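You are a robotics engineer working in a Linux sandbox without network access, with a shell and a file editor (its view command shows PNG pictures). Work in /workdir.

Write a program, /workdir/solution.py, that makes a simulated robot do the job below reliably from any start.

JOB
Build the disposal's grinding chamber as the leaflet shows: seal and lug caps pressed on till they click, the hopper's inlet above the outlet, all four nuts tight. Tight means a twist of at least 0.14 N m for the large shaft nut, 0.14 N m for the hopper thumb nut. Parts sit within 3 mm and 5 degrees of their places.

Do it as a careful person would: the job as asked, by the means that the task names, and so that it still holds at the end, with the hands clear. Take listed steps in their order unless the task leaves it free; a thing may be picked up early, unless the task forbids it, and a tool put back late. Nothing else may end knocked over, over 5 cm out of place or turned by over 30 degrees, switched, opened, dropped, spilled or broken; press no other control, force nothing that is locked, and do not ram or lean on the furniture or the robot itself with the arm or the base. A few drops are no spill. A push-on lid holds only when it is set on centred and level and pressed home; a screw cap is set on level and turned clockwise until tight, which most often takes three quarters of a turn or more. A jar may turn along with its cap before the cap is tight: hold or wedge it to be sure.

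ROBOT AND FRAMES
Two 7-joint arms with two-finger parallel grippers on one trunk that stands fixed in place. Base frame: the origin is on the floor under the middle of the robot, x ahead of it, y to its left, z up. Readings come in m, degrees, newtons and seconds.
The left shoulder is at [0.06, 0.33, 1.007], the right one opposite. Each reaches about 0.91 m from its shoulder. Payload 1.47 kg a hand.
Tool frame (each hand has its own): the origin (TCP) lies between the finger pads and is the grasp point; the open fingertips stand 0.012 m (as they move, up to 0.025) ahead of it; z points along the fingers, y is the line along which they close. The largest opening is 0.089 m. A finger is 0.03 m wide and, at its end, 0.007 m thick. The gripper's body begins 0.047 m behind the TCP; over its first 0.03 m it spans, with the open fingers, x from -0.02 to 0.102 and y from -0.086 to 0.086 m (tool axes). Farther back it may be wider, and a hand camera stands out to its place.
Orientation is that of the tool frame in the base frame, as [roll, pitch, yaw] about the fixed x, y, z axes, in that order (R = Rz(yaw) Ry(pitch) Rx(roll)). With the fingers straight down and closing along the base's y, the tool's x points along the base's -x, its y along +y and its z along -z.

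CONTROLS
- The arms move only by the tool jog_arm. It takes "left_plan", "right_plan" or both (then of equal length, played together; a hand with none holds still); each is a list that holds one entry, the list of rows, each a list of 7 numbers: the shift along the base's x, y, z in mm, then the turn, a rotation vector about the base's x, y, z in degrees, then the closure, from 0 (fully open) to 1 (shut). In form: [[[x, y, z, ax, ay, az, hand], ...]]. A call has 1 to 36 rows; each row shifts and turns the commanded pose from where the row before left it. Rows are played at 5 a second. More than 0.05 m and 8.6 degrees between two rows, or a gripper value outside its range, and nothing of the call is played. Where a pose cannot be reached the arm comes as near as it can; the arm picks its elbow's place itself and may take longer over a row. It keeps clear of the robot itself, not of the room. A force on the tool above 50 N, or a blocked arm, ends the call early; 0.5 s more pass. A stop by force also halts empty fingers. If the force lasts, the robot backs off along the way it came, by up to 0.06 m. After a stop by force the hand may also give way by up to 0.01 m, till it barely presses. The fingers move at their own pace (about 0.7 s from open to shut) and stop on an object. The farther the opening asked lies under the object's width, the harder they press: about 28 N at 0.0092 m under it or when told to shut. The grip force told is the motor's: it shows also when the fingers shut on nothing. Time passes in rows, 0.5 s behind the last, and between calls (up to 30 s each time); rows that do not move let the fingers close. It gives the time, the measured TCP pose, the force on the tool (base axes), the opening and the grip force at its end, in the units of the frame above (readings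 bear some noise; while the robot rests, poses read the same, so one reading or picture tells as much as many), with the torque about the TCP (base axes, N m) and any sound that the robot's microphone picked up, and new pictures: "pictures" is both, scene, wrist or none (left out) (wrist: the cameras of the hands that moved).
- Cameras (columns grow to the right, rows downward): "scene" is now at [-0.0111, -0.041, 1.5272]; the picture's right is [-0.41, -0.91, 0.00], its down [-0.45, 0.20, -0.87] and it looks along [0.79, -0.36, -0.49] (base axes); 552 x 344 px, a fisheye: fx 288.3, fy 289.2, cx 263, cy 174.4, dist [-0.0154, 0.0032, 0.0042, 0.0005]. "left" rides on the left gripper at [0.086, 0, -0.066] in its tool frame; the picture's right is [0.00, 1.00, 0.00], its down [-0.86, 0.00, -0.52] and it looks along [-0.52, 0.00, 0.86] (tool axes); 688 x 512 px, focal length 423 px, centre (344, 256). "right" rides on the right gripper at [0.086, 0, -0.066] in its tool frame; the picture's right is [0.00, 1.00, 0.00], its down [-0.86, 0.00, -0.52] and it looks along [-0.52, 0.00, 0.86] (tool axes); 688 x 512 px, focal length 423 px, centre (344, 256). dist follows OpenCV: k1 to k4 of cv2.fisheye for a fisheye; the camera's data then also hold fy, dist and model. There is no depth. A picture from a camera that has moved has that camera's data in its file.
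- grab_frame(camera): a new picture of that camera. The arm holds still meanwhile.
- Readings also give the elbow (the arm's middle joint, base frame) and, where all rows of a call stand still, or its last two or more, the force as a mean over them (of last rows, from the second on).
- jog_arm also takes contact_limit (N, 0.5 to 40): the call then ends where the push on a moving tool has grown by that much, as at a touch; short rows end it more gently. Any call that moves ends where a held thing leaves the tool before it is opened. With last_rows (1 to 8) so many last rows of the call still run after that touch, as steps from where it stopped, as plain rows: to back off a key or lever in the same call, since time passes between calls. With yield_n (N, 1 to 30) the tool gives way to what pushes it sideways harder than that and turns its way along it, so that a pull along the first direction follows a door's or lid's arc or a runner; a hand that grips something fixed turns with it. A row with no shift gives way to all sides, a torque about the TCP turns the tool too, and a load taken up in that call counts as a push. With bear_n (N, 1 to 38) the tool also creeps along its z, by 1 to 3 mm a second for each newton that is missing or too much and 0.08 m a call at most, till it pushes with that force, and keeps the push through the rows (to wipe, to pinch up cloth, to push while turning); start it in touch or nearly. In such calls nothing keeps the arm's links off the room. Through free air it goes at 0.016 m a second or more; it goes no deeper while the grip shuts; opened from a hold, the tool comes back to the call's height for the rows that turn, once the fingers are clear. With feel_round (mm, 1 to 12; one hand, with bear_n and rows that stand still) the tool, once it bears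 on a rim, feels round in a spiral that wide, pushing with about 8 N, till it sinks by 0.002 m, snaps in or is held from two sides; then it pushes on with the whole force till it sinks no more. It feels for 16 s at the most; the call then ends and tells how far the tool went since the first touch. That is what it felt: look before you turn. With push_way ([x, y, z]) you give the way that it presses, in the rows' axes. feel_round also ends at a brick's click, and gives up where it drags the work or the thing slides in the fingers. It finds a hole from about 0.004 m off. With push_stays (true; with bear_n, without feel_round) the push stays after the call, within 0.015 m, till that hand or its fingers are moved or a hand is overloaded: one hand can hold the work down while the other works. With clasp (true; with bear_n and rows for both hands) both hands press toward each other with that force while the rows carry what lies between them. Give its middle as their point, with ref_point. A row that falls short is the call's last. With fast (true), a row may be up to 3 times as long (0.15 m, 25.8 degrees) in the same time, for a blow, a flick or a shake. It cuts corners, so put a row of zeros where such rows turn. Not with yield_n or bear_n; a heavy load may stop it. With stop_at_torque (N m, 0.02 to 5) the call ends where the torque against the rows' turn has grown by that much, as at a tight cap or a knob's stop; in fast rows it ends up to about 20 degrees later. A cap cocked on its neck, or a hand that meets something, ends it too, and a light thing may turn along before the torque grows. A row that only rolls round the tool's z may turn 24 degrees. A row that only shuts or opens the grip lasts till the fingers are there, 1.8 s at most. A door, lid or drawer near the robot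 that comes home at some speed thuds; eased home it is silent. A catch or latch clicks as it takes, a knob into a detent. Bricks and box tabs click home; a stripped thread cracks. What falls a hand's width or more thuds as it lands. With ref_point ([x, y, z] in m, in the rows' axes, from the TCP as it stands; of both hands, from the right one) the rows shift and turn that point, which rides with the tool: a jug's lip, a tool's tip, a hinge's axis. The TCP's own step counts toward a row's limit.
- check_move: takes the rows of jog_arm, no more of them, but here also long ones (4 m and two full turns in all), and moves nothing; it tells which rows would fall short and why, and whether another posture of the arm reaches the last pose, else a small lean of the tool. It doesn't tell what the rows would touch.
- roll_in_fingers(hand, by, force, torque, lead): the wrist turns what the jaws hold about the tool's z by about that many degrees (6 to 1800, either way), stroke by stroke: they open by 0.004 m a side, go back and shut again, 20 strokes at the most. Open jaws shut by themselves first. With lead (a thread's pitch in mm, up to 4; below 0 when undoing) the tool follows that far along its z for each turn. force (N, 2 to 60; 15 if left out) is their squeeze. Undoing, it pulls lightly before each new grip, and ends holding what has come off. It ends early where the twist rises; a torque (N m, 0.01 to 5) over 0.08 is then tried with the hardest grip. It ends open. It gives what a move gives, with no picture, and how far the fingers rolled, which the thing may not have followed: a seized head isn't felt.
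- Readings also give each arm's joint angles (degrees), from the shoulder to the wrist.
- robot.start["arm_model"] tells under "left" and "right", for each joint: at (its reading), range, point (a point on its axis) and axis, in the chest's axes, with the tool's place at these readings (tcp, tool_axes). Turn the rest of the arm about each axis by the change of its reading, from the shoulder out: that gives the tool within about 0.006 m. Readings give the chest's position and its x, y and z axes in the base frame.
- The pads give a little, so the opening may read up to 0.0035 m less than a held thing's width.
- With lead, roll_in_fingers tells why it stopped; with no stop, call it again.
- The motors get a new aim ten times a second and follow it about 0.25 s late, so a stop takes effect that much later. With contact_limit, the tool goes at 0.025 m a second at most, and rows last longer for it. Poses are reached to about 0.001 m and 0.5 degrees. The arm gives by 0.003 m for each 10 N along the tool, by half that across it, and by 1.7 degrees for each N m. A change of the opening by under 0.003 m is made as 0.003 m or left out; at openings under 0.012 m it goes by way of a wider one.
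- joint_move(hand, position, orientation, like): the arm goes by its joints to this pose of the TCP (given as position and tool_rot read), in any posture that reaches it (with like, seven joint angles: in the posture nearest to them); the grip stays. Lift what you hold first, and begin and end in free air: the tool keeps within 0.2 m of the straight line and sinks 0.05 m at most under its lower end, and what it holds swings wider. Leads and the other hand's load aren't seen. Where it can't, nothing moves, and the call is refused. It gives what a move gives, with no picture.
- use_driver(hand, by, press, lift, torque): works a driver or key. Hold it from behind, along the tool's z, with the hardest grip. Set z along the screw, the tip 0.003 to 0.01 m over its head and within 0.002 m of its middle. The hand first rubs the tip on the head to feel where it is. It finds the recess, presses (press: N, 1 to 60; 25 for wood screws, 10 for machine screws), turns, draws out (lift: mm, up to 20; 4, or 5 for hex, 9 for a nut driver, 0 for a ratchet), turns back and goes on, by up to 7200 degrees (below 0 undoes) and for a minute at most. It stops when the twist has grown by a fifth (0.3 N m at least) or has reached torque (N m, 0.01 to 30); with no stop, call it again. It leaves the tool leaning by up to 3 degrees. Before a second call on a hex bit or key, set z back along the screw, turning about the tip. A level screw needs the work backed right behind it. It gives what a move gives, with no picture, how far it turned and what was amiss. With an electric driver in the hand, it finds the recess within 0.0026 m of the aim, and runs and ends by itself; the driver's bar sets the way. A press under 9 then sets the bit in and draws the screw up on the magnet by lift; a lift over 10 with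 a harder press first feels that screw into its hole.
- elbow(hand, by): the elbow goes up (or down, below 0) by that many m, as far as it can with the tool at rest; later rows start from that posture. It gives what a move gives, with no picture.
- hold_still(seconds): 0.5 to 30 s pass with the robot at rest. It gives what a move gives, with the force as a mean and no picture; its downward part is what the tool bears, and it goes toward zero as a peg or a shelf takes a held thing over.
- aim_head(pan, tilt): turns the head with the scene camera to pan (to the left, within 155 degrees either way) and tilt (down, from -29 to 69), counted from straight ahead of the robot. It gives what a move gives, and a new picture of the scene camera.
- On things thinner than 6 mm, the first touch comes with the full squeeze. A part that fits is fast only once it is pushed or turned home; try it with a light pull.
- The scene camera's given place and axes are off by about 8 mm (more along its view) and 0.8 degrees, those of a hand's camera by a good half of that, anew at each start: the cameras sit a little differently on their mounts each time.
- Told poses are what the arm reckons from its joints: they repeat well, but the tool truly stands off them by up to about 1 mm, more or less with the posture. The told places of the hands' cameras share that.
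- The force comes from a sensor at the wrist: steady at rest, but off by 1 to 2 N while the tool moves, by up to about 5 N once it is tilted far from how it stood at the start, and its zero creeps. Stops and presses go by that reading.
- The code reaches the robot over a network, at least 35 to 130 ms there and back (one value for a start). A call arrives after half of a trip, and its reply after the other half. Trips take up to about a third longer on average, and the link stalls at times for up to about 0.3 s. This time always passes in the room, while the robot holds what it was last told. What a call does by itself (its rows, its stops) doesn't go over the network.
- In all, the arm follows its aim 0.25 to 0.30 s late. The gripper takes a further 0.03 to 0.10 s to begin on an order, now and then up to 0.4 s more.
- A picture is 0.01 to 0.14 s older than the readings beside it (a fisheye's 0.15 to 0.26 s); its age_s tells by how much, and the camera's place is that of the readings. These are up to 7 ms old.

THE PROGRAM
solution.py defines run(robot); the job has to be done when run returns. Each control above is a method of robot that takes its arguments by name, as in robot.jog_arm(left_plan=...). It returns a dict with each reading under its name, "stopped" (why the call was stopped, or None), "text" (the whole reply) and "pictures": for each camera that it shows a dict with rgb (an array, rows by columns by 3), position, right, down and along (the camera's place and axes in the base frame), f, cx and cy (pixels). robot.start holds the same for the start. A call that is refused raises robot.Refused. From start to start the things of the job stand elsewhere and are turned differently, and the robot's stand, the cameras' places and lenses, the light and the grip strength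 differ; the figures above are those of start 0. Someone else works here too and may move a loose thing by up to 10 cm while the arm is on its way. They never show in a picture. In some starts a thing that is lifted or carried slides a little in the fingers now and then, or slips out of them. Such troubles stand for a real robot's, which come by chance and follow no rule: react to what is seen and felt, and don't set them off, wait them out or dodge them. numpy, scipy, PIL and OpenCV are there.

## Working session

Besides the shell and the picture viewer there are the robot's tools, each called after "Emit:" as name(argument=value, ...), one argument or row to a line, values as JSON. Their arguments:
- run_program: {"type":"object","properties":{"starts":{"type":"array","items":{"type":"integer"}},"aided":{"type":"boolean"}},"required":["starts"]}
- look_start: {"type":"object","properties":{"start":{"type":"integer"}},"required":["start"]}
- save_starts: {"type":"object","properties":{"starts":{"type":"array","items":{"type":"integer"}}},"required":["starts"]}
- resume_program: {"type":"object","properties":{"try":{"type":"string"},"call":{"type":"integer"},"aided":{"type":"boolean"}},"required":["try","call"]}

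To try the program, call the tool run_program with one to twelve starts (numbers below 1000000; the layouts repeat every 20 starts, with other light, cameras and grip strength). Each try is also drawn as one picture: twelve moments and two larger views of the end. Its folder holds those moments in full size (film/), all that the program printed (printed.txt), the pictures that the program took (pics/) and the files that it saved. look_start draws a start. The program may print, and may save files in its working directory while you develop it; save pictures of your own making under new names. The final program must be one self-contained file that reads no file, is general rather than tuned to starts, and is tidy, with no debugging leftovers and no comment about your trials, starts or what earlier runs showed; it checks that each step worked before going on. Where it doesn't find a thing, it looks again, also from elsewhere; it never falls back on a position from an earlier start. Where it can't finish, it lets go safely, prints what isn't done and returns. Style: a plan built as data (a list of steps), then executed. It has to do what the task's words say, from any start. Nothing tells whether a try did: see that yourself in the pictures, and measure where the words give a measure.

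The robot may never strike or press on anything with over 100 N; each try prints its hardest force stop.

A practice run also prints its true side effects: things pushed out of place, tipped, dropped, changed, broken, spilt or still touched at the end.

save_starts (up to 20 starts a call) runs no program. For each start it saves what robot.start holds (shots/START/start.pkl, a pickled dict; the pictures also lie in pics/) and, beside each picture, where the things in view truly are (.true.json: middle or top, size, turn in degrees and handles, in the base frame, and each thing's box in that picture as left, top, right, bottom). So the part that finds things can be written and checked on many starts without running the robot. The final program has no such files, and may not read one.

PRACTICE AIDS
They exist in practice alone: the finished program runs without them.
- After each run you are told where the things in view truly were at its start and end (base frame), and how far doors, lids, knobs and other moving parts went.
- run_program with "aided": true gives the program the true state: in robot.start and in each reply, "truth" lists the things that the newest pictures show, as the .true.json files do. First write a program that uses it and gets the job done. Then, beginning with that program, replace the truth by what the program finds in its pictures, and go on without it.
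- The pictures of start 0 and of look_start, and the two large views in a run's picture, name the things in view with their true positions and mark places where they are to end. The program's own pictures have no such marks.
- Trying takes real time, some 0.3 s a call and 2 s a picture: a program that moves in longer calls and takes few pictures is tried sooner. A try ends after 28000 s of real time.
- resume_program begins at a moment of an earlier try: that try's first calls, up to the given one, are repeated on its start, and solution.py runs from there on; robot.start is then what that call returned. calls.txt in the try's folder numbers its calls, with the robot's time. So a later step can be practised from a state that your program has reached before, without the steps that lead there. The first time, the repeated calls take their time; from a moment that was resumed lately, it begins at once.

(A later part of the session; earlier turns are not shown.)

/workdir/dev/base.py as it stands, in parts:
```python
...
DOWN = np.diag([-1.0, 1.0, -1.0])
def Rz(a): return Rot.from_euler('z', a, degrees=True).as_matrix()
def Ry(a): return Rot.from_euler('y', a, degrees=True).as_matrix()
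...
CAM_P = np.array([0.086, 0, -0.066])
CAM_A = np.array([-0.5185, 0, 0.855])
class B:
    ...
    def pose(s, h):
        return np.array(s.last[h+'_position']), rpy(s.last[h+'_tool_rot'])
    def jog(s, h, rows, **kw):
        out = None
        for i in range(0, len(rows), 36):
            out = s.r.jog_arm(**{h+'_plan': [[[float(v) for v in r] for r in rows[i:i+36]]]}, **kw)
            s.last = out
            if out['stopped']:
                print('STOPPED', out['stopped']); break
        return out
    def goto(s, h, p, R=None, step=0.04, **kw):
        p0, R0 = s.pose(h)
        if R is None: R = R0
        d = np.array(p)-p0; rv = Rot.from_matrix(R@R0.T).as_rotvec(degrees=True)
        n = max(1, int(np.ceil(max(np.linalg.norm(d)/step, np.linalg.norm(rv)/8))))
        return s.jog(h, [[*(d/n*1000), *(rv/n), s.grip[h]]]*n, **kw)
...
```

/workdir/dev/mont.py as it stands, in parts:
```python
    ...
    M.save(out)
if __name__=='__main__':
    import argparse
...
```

View /tmp/a.png

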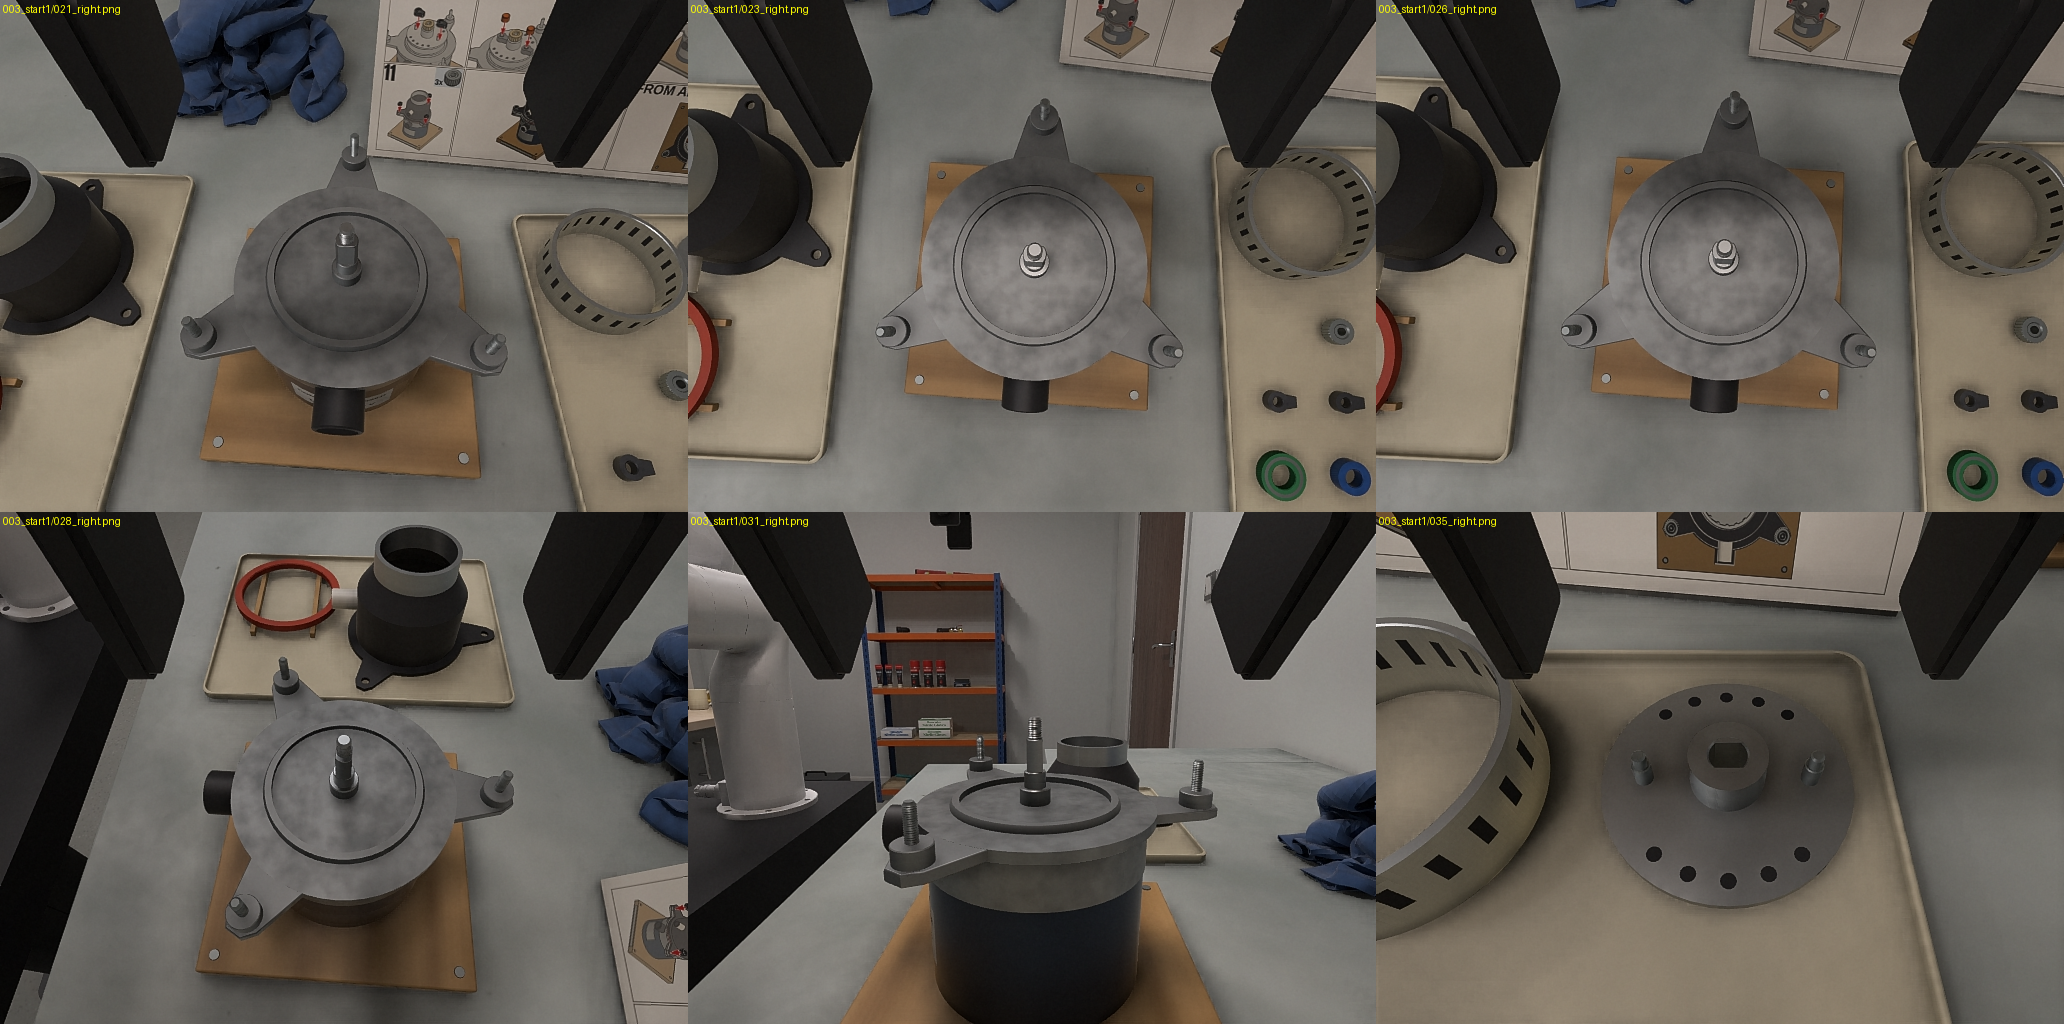

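View /tmp/b.png

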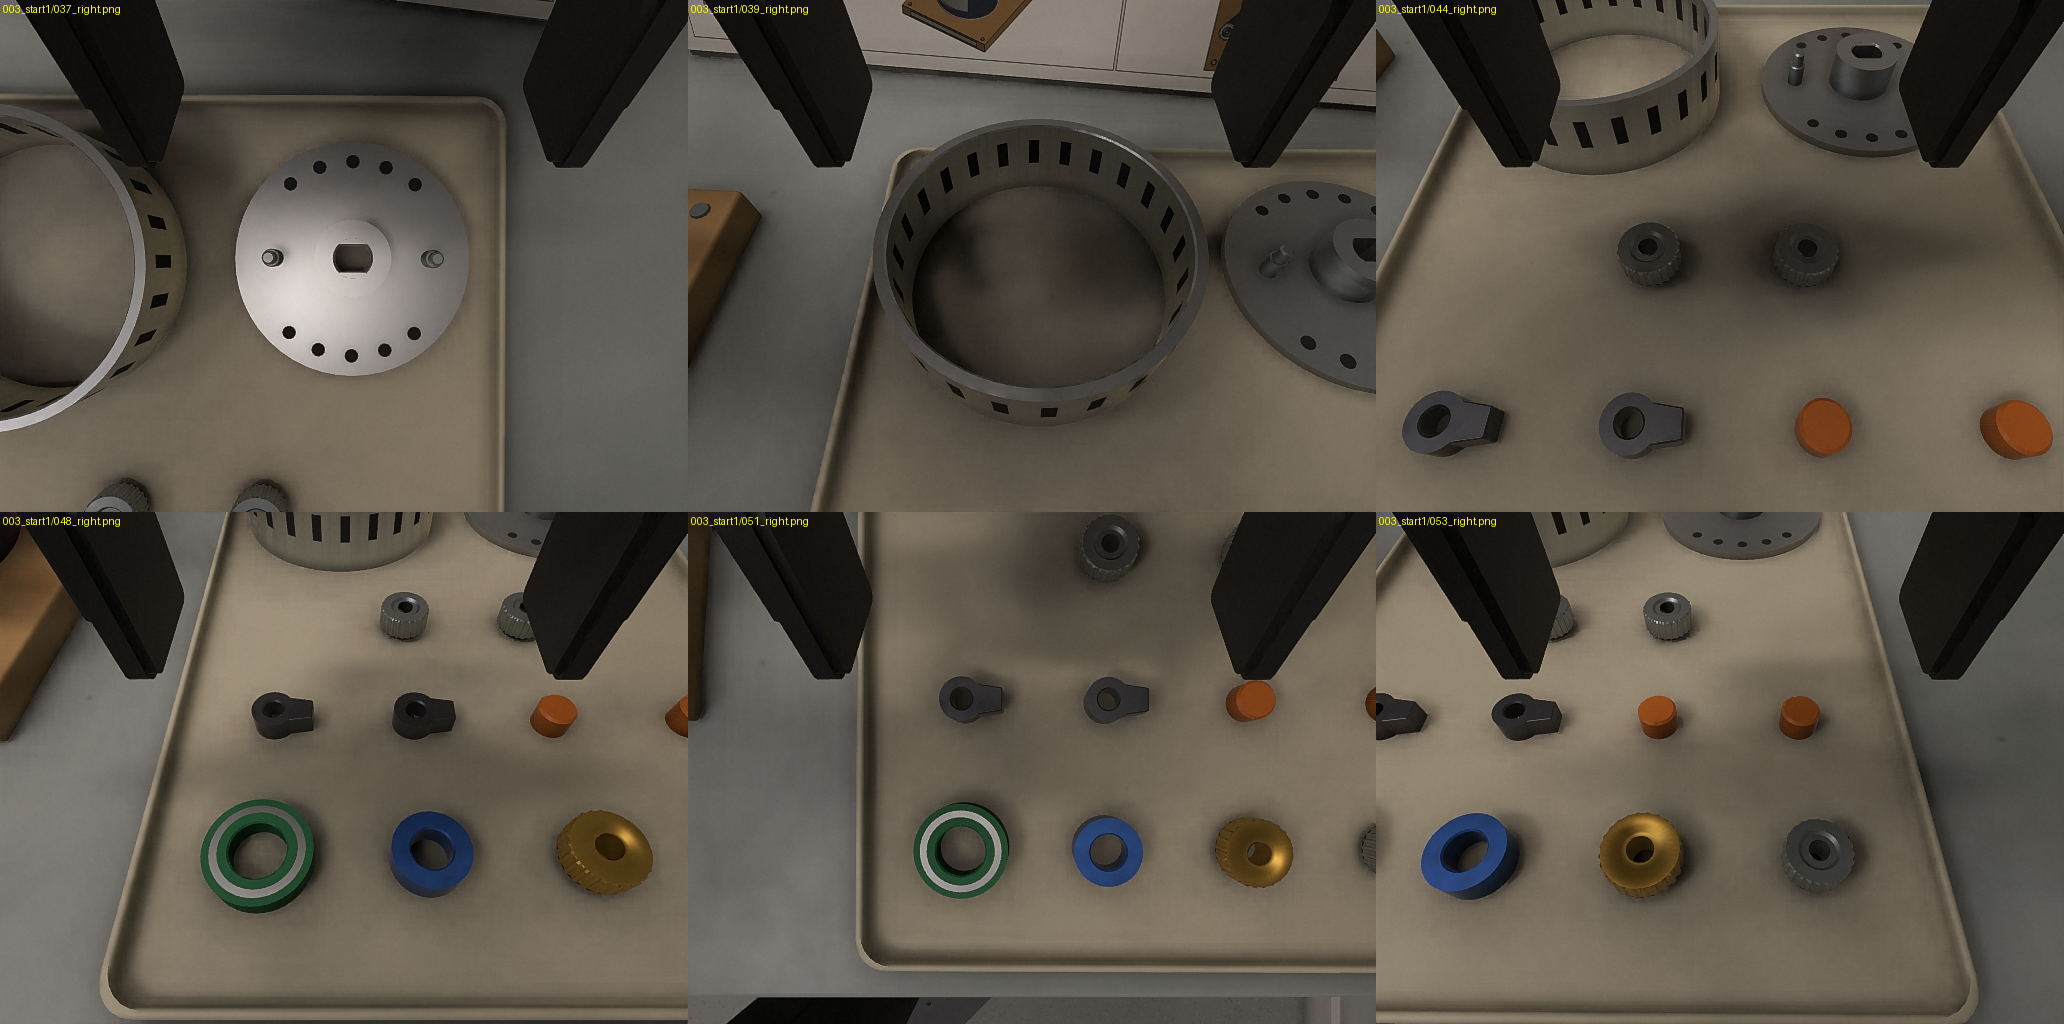

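View /tmp/c.png

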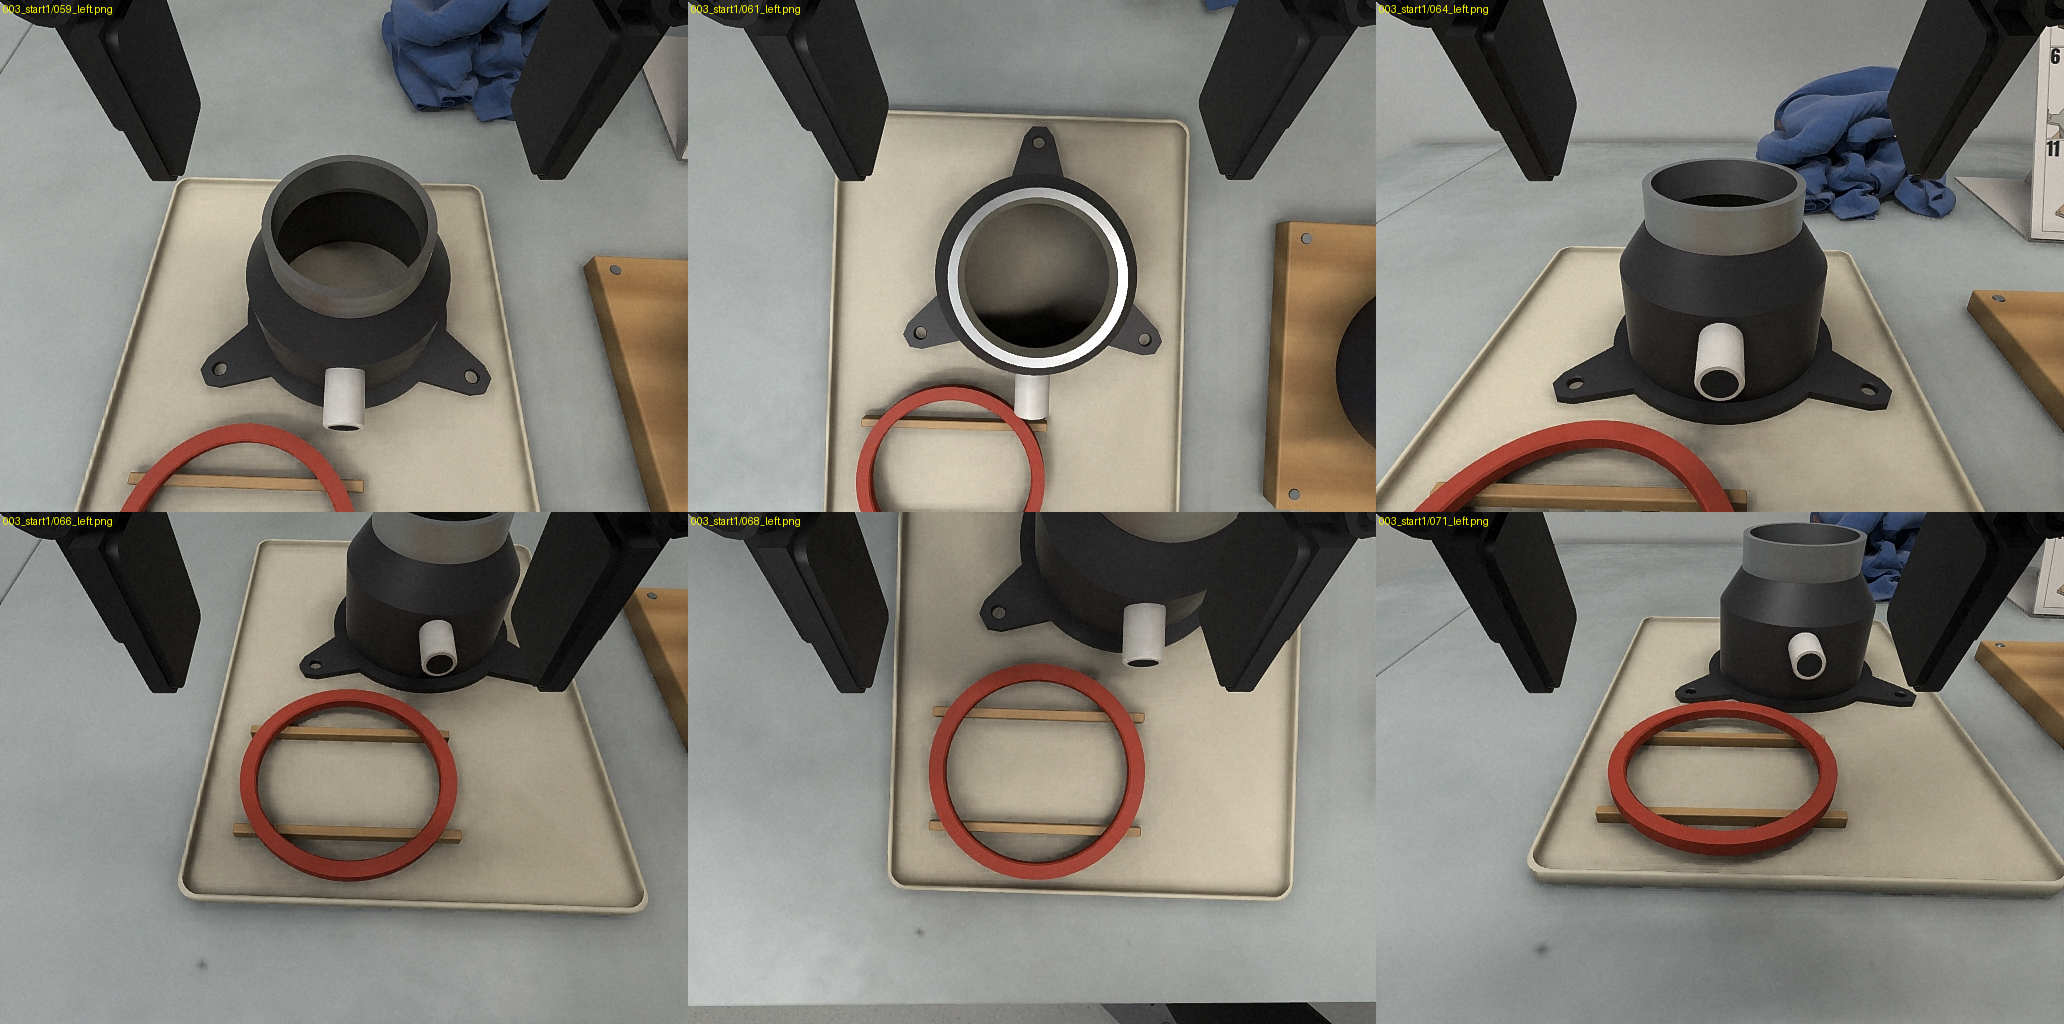

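```bash
cd /workdir; cat runs/003_start1/pics/021_right.json; echo; cat runs/003_start1/pics/059_left.json; echo; for i in 0 1 2 3 4 5 6; do python3 -c "
import json
for c in ('left','right','scene'):
    j=json.load(open('shots/$i/pics/000_%s.json'%c)); print(c,j['f'],j['cx'],j['cy'],j.get('dist'),end='; ')
print()"; done
cat > dev/ba.py <<'EOF'
import numpy as np, cv2, json, glob, sys
from scipy.spatial.transform import Rotation as Rot
from scipy.optimize import least_squares
def load(f):
    j=json.load(open(f.replace('.png','.json')))
    R=np.array([j['right'],j['down'],j['along']]).T
    u,_,vt=np.linalg.svd(R);R=u@vt
    return dict(img=cv2.imread(f)[...,::-1].copy(),R=R,p=np.array(j['position']),f=j['f'],c=np.array([j['cx'],j['cy']]),name=f)
def corr(v,x):
    return v['R']@Rot.from_rotvec(x[3:6]).as_matrix(), v['p']+v['R']@x[:3]
def ray(v,x,uv):
    R,p=corr(v,x); n=(uv-v['c'])/(v['f']*(1+x[6])); n=n*(1+x[7]*(n**2).sum(1,keepdims=True))
    d=np.c_[n,np.ones(len(uv))]@R.T
    return p,d/np.linalg.norm(d,axis=1,keepdims=True)
def epi(a,b,x,ua,ub):
    pa,da=ray(a,x,ua);pb,db=ray(b,x,ub);t=pb-pa;t/=np.linalg.norm(t)
    na=np.cross(t,da);nb=np.cross(t,db)
    return (na*db).sum(1)/np.sqrt((na**2).sum(1)+(nb**2).sum(1))*a['f']
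if __name__=='__main__':
    V=[load(f) for f in sorted(glob.glob(sys.argv[1]))]
    sift=cv2.SIFT_create(3000,contrastThreshold=0.015)
    for v in V:
        g=cv2.cvtColor(v['img'],cv2.COLOR_RGB2GRAY);m=np.full(g.shape,255,np.uint8);m[330:,:190]=0;m[330:,480:]=0
        k,d=sift.detectAndCompute(g,m);v['k']=np.array([q.pt for q in k])+0.25;v['d']=d
    M=[];x=np.zeros(8)
    for i in range(len(V)):
        for j in range(i+1,len(V)):
            if np.linalg.norm(V[i]['p']-V[j]['p'])<0.03: continue
            m=[a for a,b in cv2.BFMatcher().knnMatch(V[i]['d'],V[j]['d'],k=2) if a.distance<0.65*b.distance]
            if len(m)<10: continue
            ua=V[i]['k'][[q.queryIdx for q in m]];ub=V[j]['k'][[q.trainIdx for q in m]]
            ok=abs(epi(V[i],V[j],x,ua,ub))<12
            if ok.sum()>=10: M.append((i,j,ua[ok][:150],ub[ok][:150]))
    for free in (6,7,8):
      x=np.zeros(8)
      for sc in (3,1,0.4):
        r=least_squares(lambda y:np.concatenate([epi(V[i],V[j],np.r_[y,np.zeros(8-free)],a,b) for i,j,a,b in M]),x[:free],loss='cauchy',f_scale=sc,x_scale=1e-3);x[:free]=r.x
      print(free,(x[:3]*1000).round(2),np.degrees(x[3:6]).round(3),x[6:].round(4),np.median(abs(r.fun)),len(r.fun))
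    for i,j,a,b in M[:0]: print(i,j,len(a),np.median(epi(V[i],V[j],x,a,b)).round(2),end='|')
EOF
python3 dev/ba.py 'runs/003_start1/pics/*right.png'; python3 dev/ba.py 'runs/003_start1/pics/*left.png'
```

```text
{"position": [0.3177, -0.0256, 1.0945], "right": [-0.0018, 1.0, 0.0062], "down": [0.8616, -0.0017, 0.5077], "along": [0.5077, 0.0062, -0.8615], "f": 423.0, "cx": 344.0, "cy": 256.0, "age_s": 0.088}
{"position": [0.3954, 0.2467, 1.0105], "right": [-0.0007, 1.0, 0.0001], "down": [0.8579, 0.0007, 0.5138], "along": [0.5138, 0.0005, -0.8579], "f": 423.0, "cx": 344.0, "cy": 256.0, "age_s": 0.088}
left 423.0 344.0 256.0 None; right 423.0 344.0 256.0 None; scene 288.3 263.0 174.4 [-0.0154, 0.0032, 0.0042, 0.0005]; 
left 423.0 344.0 256.0 None; right 423.0 344.0 256.0 None; scene 288.3 263.0 174.4 [-0.0154, 0.0032, 0.0042, 0.0005]; 
left 423.0 344.0 256.0 None; right 423.0 344.0 256.0 None; scene 288.3 263.0 174.4 [-0.0154, 0.0032, 0.0042, 0.0005]; 
left 423.0 344.0 256.0 None; right 423.0 344.0 256.0 None; scene 288.3 263.0 174.4 [-0.0154, 0.0032, 0.0042, 0.0005]; 
left 423.0 344.0 256.0 None; right 423.0 344.0 256.0 None; scene 288.3 263.0 174.4 [-0.0154, 0.0032, 0.0042, 0.0005]; 
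left 423.0 344.0 256.0 None; right 423.0 344.0 256.0 None; scene 288.3 263.0 174.4 [-0.0154, 0.0032, 0.0042, 0.0005]; 
left 423.0 344.0 256.0 None; right 423.0 344.0 256.0 None; scene 288.3 263.0 174.4 [-0.0154, 0.0032, 0.0042, 0.0005]; 
6 [3.21 2.53 4.39] [-0.102 -0.127  0.098] [0. 0.] 0.6837940622729127 2545
7 [3.18 2.36 6.9 ] [-0.153 -0.175  0.106] [-0.0059  0.    ] 0.6754605691245209 2545
8 [3.21 2.38 6.93] [-0.153 -0.176  0.105] [-0.0058  0.0009] 0.6782677848476647 2545Traceback (most recent call last):
  File "/workdir/dev/ba.py", line 37, in <module>
    r=least_squares(lambda y:np.concatenate([epi(V[i],V[j],np.r_[y,np.zeros(8-free)],a,b) for i,j,a,b in M]),x[:free],loss='cauchy',f_scale=sc,x_scale=1e-3);x[:free]=r.x
    return func(*args, **kwargs)
    vector_fun = VectorFunction(
        fun_wrapped,
    ...<6 lines>...
        workers=workers
    )
    self._update_fun()
    ~~~~~~~~~~~~~~~~^^
    self.f = self.fun_wrapped(xp_copy(self.x))
             ~~~~~~~~~~~~~~~~^^^^^^^^^^^^^^^^^
    return np.atleast_1d(self.fun(x))
                         ~~~~~~~~^^^
    return self.f(x, *self.args, **self.kwargs)
           ~~~~~~^^^^^^^^^^^^^^^^^^^^^^^^^^^^^^
  File "/workdir/dev/ba.py", line 37, in <lambda>
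    r=least_squares(lambda y:np.concatenate([epi(V[i],V[j],np.r_[y,np.zeros(8-free)],a,b) for i,j,a,b in M]),x[:free],loss='cauchy',f_scale=sc,x_scale=1e-3);x[:free]=r.x
                             ~~~~~~~~~~~~~~^^^^^^^^^^^^^^^^^^^^^^^^^^^^^^^^^^^^^^^^^^^^^^^^^^^^^^^^^^^^^^^^^
ValueError: need at least one array to concatenate
```

```bash
cd /workdir; cat dev/base.py > solution.py; cat >> solution.py <<'EOF'

def show(o,h='right'):
    print(o['clock'],o[h+'_position'],o[h+'_tool_rot'],o[h+'_force'],o[h+'_moment'],o[h+'_opening'],o[h+'_finger_force'],o[h+'_joint angles'],o['stopped'])
def run(robot):
    b = B(robot)
    print([a for a in dir(robot) if not a.startswith('_')])
    t=time.time()
    o = b.goto('left', [0.35, 0.35, 1.1])
    o = robot.check_move(right_plan=[[[400,0,-250,0,0,0,0]]]); print(o)
    o = robot.check_move(right_plan=[[[100,0,0,0,0,-170,0]]]); print(o)
    o = robot.check_move(right_plan=[[[100,0,0,0,0,90,0],[0,0,0,0,0,90,0]]]); print(o)
    o = b.goto('right', [0.5, -0.3, 1.05], Rz(90)@DOWN); show(o); print(o['text'])
    for i in range(3): show(robot.hold_still(seconds=0.5))
    for i in range(3):
        o=b.jog('right',[[0,0,0,0,0,0,0]]); show(o)
    for i in range(5):
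        o=b.jog('right',[[0.2,0,0,0,0,0,0]]); show(o)
    for i in range(3):
        o=b.jog('right',[[30,0,0,0,0,0,0]]); show(o)
    for i in range(3): show(robot.hold_still(seconds=0.5))
    print('wall',time.time()-t)
    def look(tg,d,R,name):
        cam = np.array(tg)-R@CAM_A*d
        b.goto('right', cam-R@CAM_P, R)
        b.last=robot.hold_still(seconds=1.0)
        robot.grab_frame(camera='right'); print(name,end=' '); show(b.last)
    m = np.array([0.447, -0.023, 0.875])
    for yaw in (60,120,180,240):
        for lean,d in ((0,0.25),(20,0.25),(20,0.18),(-35,0.2)):
            if lean<0 and yaw>130: continue
            look(m,d,Rz(yaw)@Ry(lean)@DOWN,f'motor {yaw} {lean} {d}')
    print('wall',time.time()-t)
    b.goto('right',[0.5,-0.2,1.05],Rz(180)@DOWN)
    for tg in ([0.506, -0.374, 0.754],[0.503, -0.252, 0.762],[0.404,-0.31,0.75],[0.32,-0.255,0.75],[0.32,-0.365,0.75]):
        look(tg,0.16,Rz(180)@DOWN,'part')
        look(tg,0.16,Rz(180)@Ry(25)@DOWN,'part')
        look(tg,0.16,Rz(90)@DOWN,'part')
    print('wall',time.time()-t)
    b.goto('right',[0.32,-0.365,0.9],Rz(180)@DOWN)
    o=robot.roll_in_fingers(hand='right',by=90,force=10); print(o); b.last=o
    b.grip['right']=1
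    b.goto('right',[0.45,-0.2,0.95],Rz(90)@DOWN)
    b.goto('right',[0.40,-0.16,0.85],Rz(90)@DOWN)
    show(robot.hold_still(seconds=0.5))
    print('wall',time.time()-t)
EOF
```

```text
(no output)
```

Emit:
run_program(
  starts=[1],
  aided=true,
)

```text
start 1: the program ran to its end; ended at 140 s after 115 calls; force stops 0; side effects: none; picture: runs/004_start1/film.png
truly, at the start (base frame, m): compact disposal motor middle [0.447, -0.023, 0.825], turned -93.0 degrees; shaft spacer middle [0.288, -0.281, 0.749], turned -90.0 degrees; flywheel middle [0.506, -0.374, 0.754], turned -90.0 degrees; swivel lug middle [0.347, -0.229, 0.748], turned -90.0 degrees; swivel lug middle [0.346, -0.285, 0.748], turned -90.0 degrees; grind ring middle [0.503, -0.252, 0.762], turned -90.0 degrees; body gasket middle [0.375, 0.305, 0.756], turned -92.0 degrees; hopper middle [0.525, 0.247, 0.796], turned -92.0 degrees; shaft seal middle [0.289, -0.225, 0.748], turned -90.0 degrees; large shaft nut middle [0.288, -0.337, 0.75], turned -90.0 degrees; lug cap middle [0.346, -0.338, 0.749], turned -90.0 degrees; lug cap middle [0.346, -0.394, 0.749], turned -90.0 degrees; hopper thumb nut middle [0.288, -0.393, 0.75], turned -90.0 degrees; hopper thumb nut middle [0.404, -0.282, 0.75], turned -90.0 degrees; hopper thumb nut middle [0.404, -0.338, 0.75], turned -90.0 degrees; flywheel tray middle [0.406, -0.31, 0.745], turned -90.0 degrees
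truly, at the end (base frame, m): compact disposal motor middle [0.447, -0.023, 0.825], turned -93.0 degrees; shaft spacer middle [0.288, -0.281, 0.749], turned -90.0 degrees; swivel lug middle [0.347, -0.229, 0.748], turned -90.0 degrees; swivel lug middle [0.346, -0.285, 0.748], turned -90.0 degrees; grind ring middle [0.503, -0.252, 0.762], turned -90.0 degrees; body gasket middle [0.375, 0.305, 0.756], turned -92.0 degrees; hopper middle [0.525, 0.247, 0.796], turned -92.0 degrees; shaft seal middle [0.289, -0.225, 0.748], turned -90.0 degrees; large shaft nut middle [0.288, -0.337, 0.75], turned -90.0 degrees; lug cap middle [0.346, -0.338, 0.749], turned -90.0 degrees; lug cap middle [0.346, -0.394, 0.749], turned -90.0 degrees; hopper thumb nut middle [0.288, -0.393, 0.75], turned -90.0 degrees; hopper thumb nut middle [0.404, -0.282, 0.75], turned -90.0 degrees; hopper thumb nut middle [0.404, -0.338, 0.75], turned -90.0 degrees; flywheel tray middle [0.406, -0.31, 0.745], turned -90.0 degrees; grinding chamber leaflet middle [0.725, -0.266, 0.873], turned -97.0 degrees
': [0.026, 0.025, 0.01], 'yaw': -90.0, 'tilt': 0, 'foot_top_z': [0.744, 0.754]}, {'name': 'flywheel', 'centre': [0.506, -0.374, 0.754], 'size': [0.094, 0.094, 0.02], 'yaw': -90.0, 'tilt': 0, 'foot_top_z': [0.744, 0.764]}, {'name': 'swivel lug', 'centre': [0.347, -0.229, 0.748], 'size': [0.024, 0.017, 0.009], 'yaw': -90.0, 'tilt': 0, 'foot_top_z': [0.744, 0.753]}, {'name': 'swivel lug', 'centre': [0.346, -0.285, 0.748], 'size': [0.024, 0.017, 0.009], 'yaw': -90.0, 'tilt': 0, 'foot_top_z': [0.744, 0.753]}, {'name': 'grind ring', 'centre': [0.503, -0.252, 0.762], 'size': [0.108, 0.108, 0.036], 'yaw': -90.0, 'tilt': 0, 'foot_top_z': [0.744, 0.78]}, {'name': 'body gasket', 'centre': [0.375, 0.305, 0.756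], 'size': [0.128, 0.128, 0.008], 'yaw': -92.0, 'tilt': 0, 'foot_top_z': [0.752, 0.76]}, {'name': 'hopper', 'centre': [0.525, 0.247, 0.796], 'size': [0.183, 0.188, 0.105], 'yaw': -92.0, 'tilt': 0, 'foot_top_z': [0.744, 0.849]}, {'name': 'shaft seal', 'centre': [0.289, -0.225, 0.748], 'size': [0.036, 0.034, 0.009], 'yaw': -90.0, 'tilt': 0, 'foot_top_z': [0.744, 0.753]}, {'name': 'large shaft nut', 'centre': [0.288, -0.337, 0.75], 'size': [0.026, 0.025, 0.012], 'yaw': -90.0, 'tilt': 0, 'foot_top_z': [0.744, 0.756]}, {'name': 'lug cap', 'centre': [0.346, -0.338, 0.749], 'size': [0.015, 0.015, 0.01], 'yaw': -90.0, 'tilt': 0, 'foot_top_z': [0.744, 0.754]}, {'name': 'lug cap', 'centre': [0.346, -0.394, 0.749], 'size': [0.015, 0.015, 0.01], 'yaw': -90.0, 'tilt': 0, 'foot_top_z': [0.744, 0.754]}, {'name': 'hopper thumb nut', 'centre': [0.288, -0.393, 0.75], 'size': [0.022, 0.021, 0.012], 'yaw': -90.0, 'tilt': 0, 'foot_top_z': [0.744, 0.756]}, {'name': 'hopper thumb nut', 'centre': [0.404, -0.282, 0.75], 'size': [0.022, 0.021, 0.012], 'yaw': -90.0, 'tilt': 0, 'foot_top_z': [0.744, 0.756]}, {'name': 'hopper thumb nut', 'centre': [0.404, -0.338, 0.75], 'size': [0.022, 0.021, 0.012], 'yaw': -90.0, 'tilt': 0, 'foot_top_z': [0.744, 0.756]}, {'name': 'flywheel tray', 'centre': [0.406, -0.31, 0.745], 'size': [0.25, 0.33, 0.011], 'yaw': -90.0, 'tilt': 0, 'foot_top_z': [0.74, 0.751]}], 'pictures': {}}
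STOPPED stopped in row 3 (right hand): the arm was blocked; the commanded pose is now the measured one
STOPPED stopped in row 2 (right hand): the arm was blocked; the commanded pose is now the measured one
140.4 [0.3525, -0.2966, 0.8414] [-179.8, -5.5, -57.5] [-0.3, 0.4, -0.1] [-0.07, -0.05, -0.01] 0.0 19.0 [-149.8, 25.8, 156.6, 163.2, -23.3, 40.7, 83.9] None
wall 129.32147812843323
```

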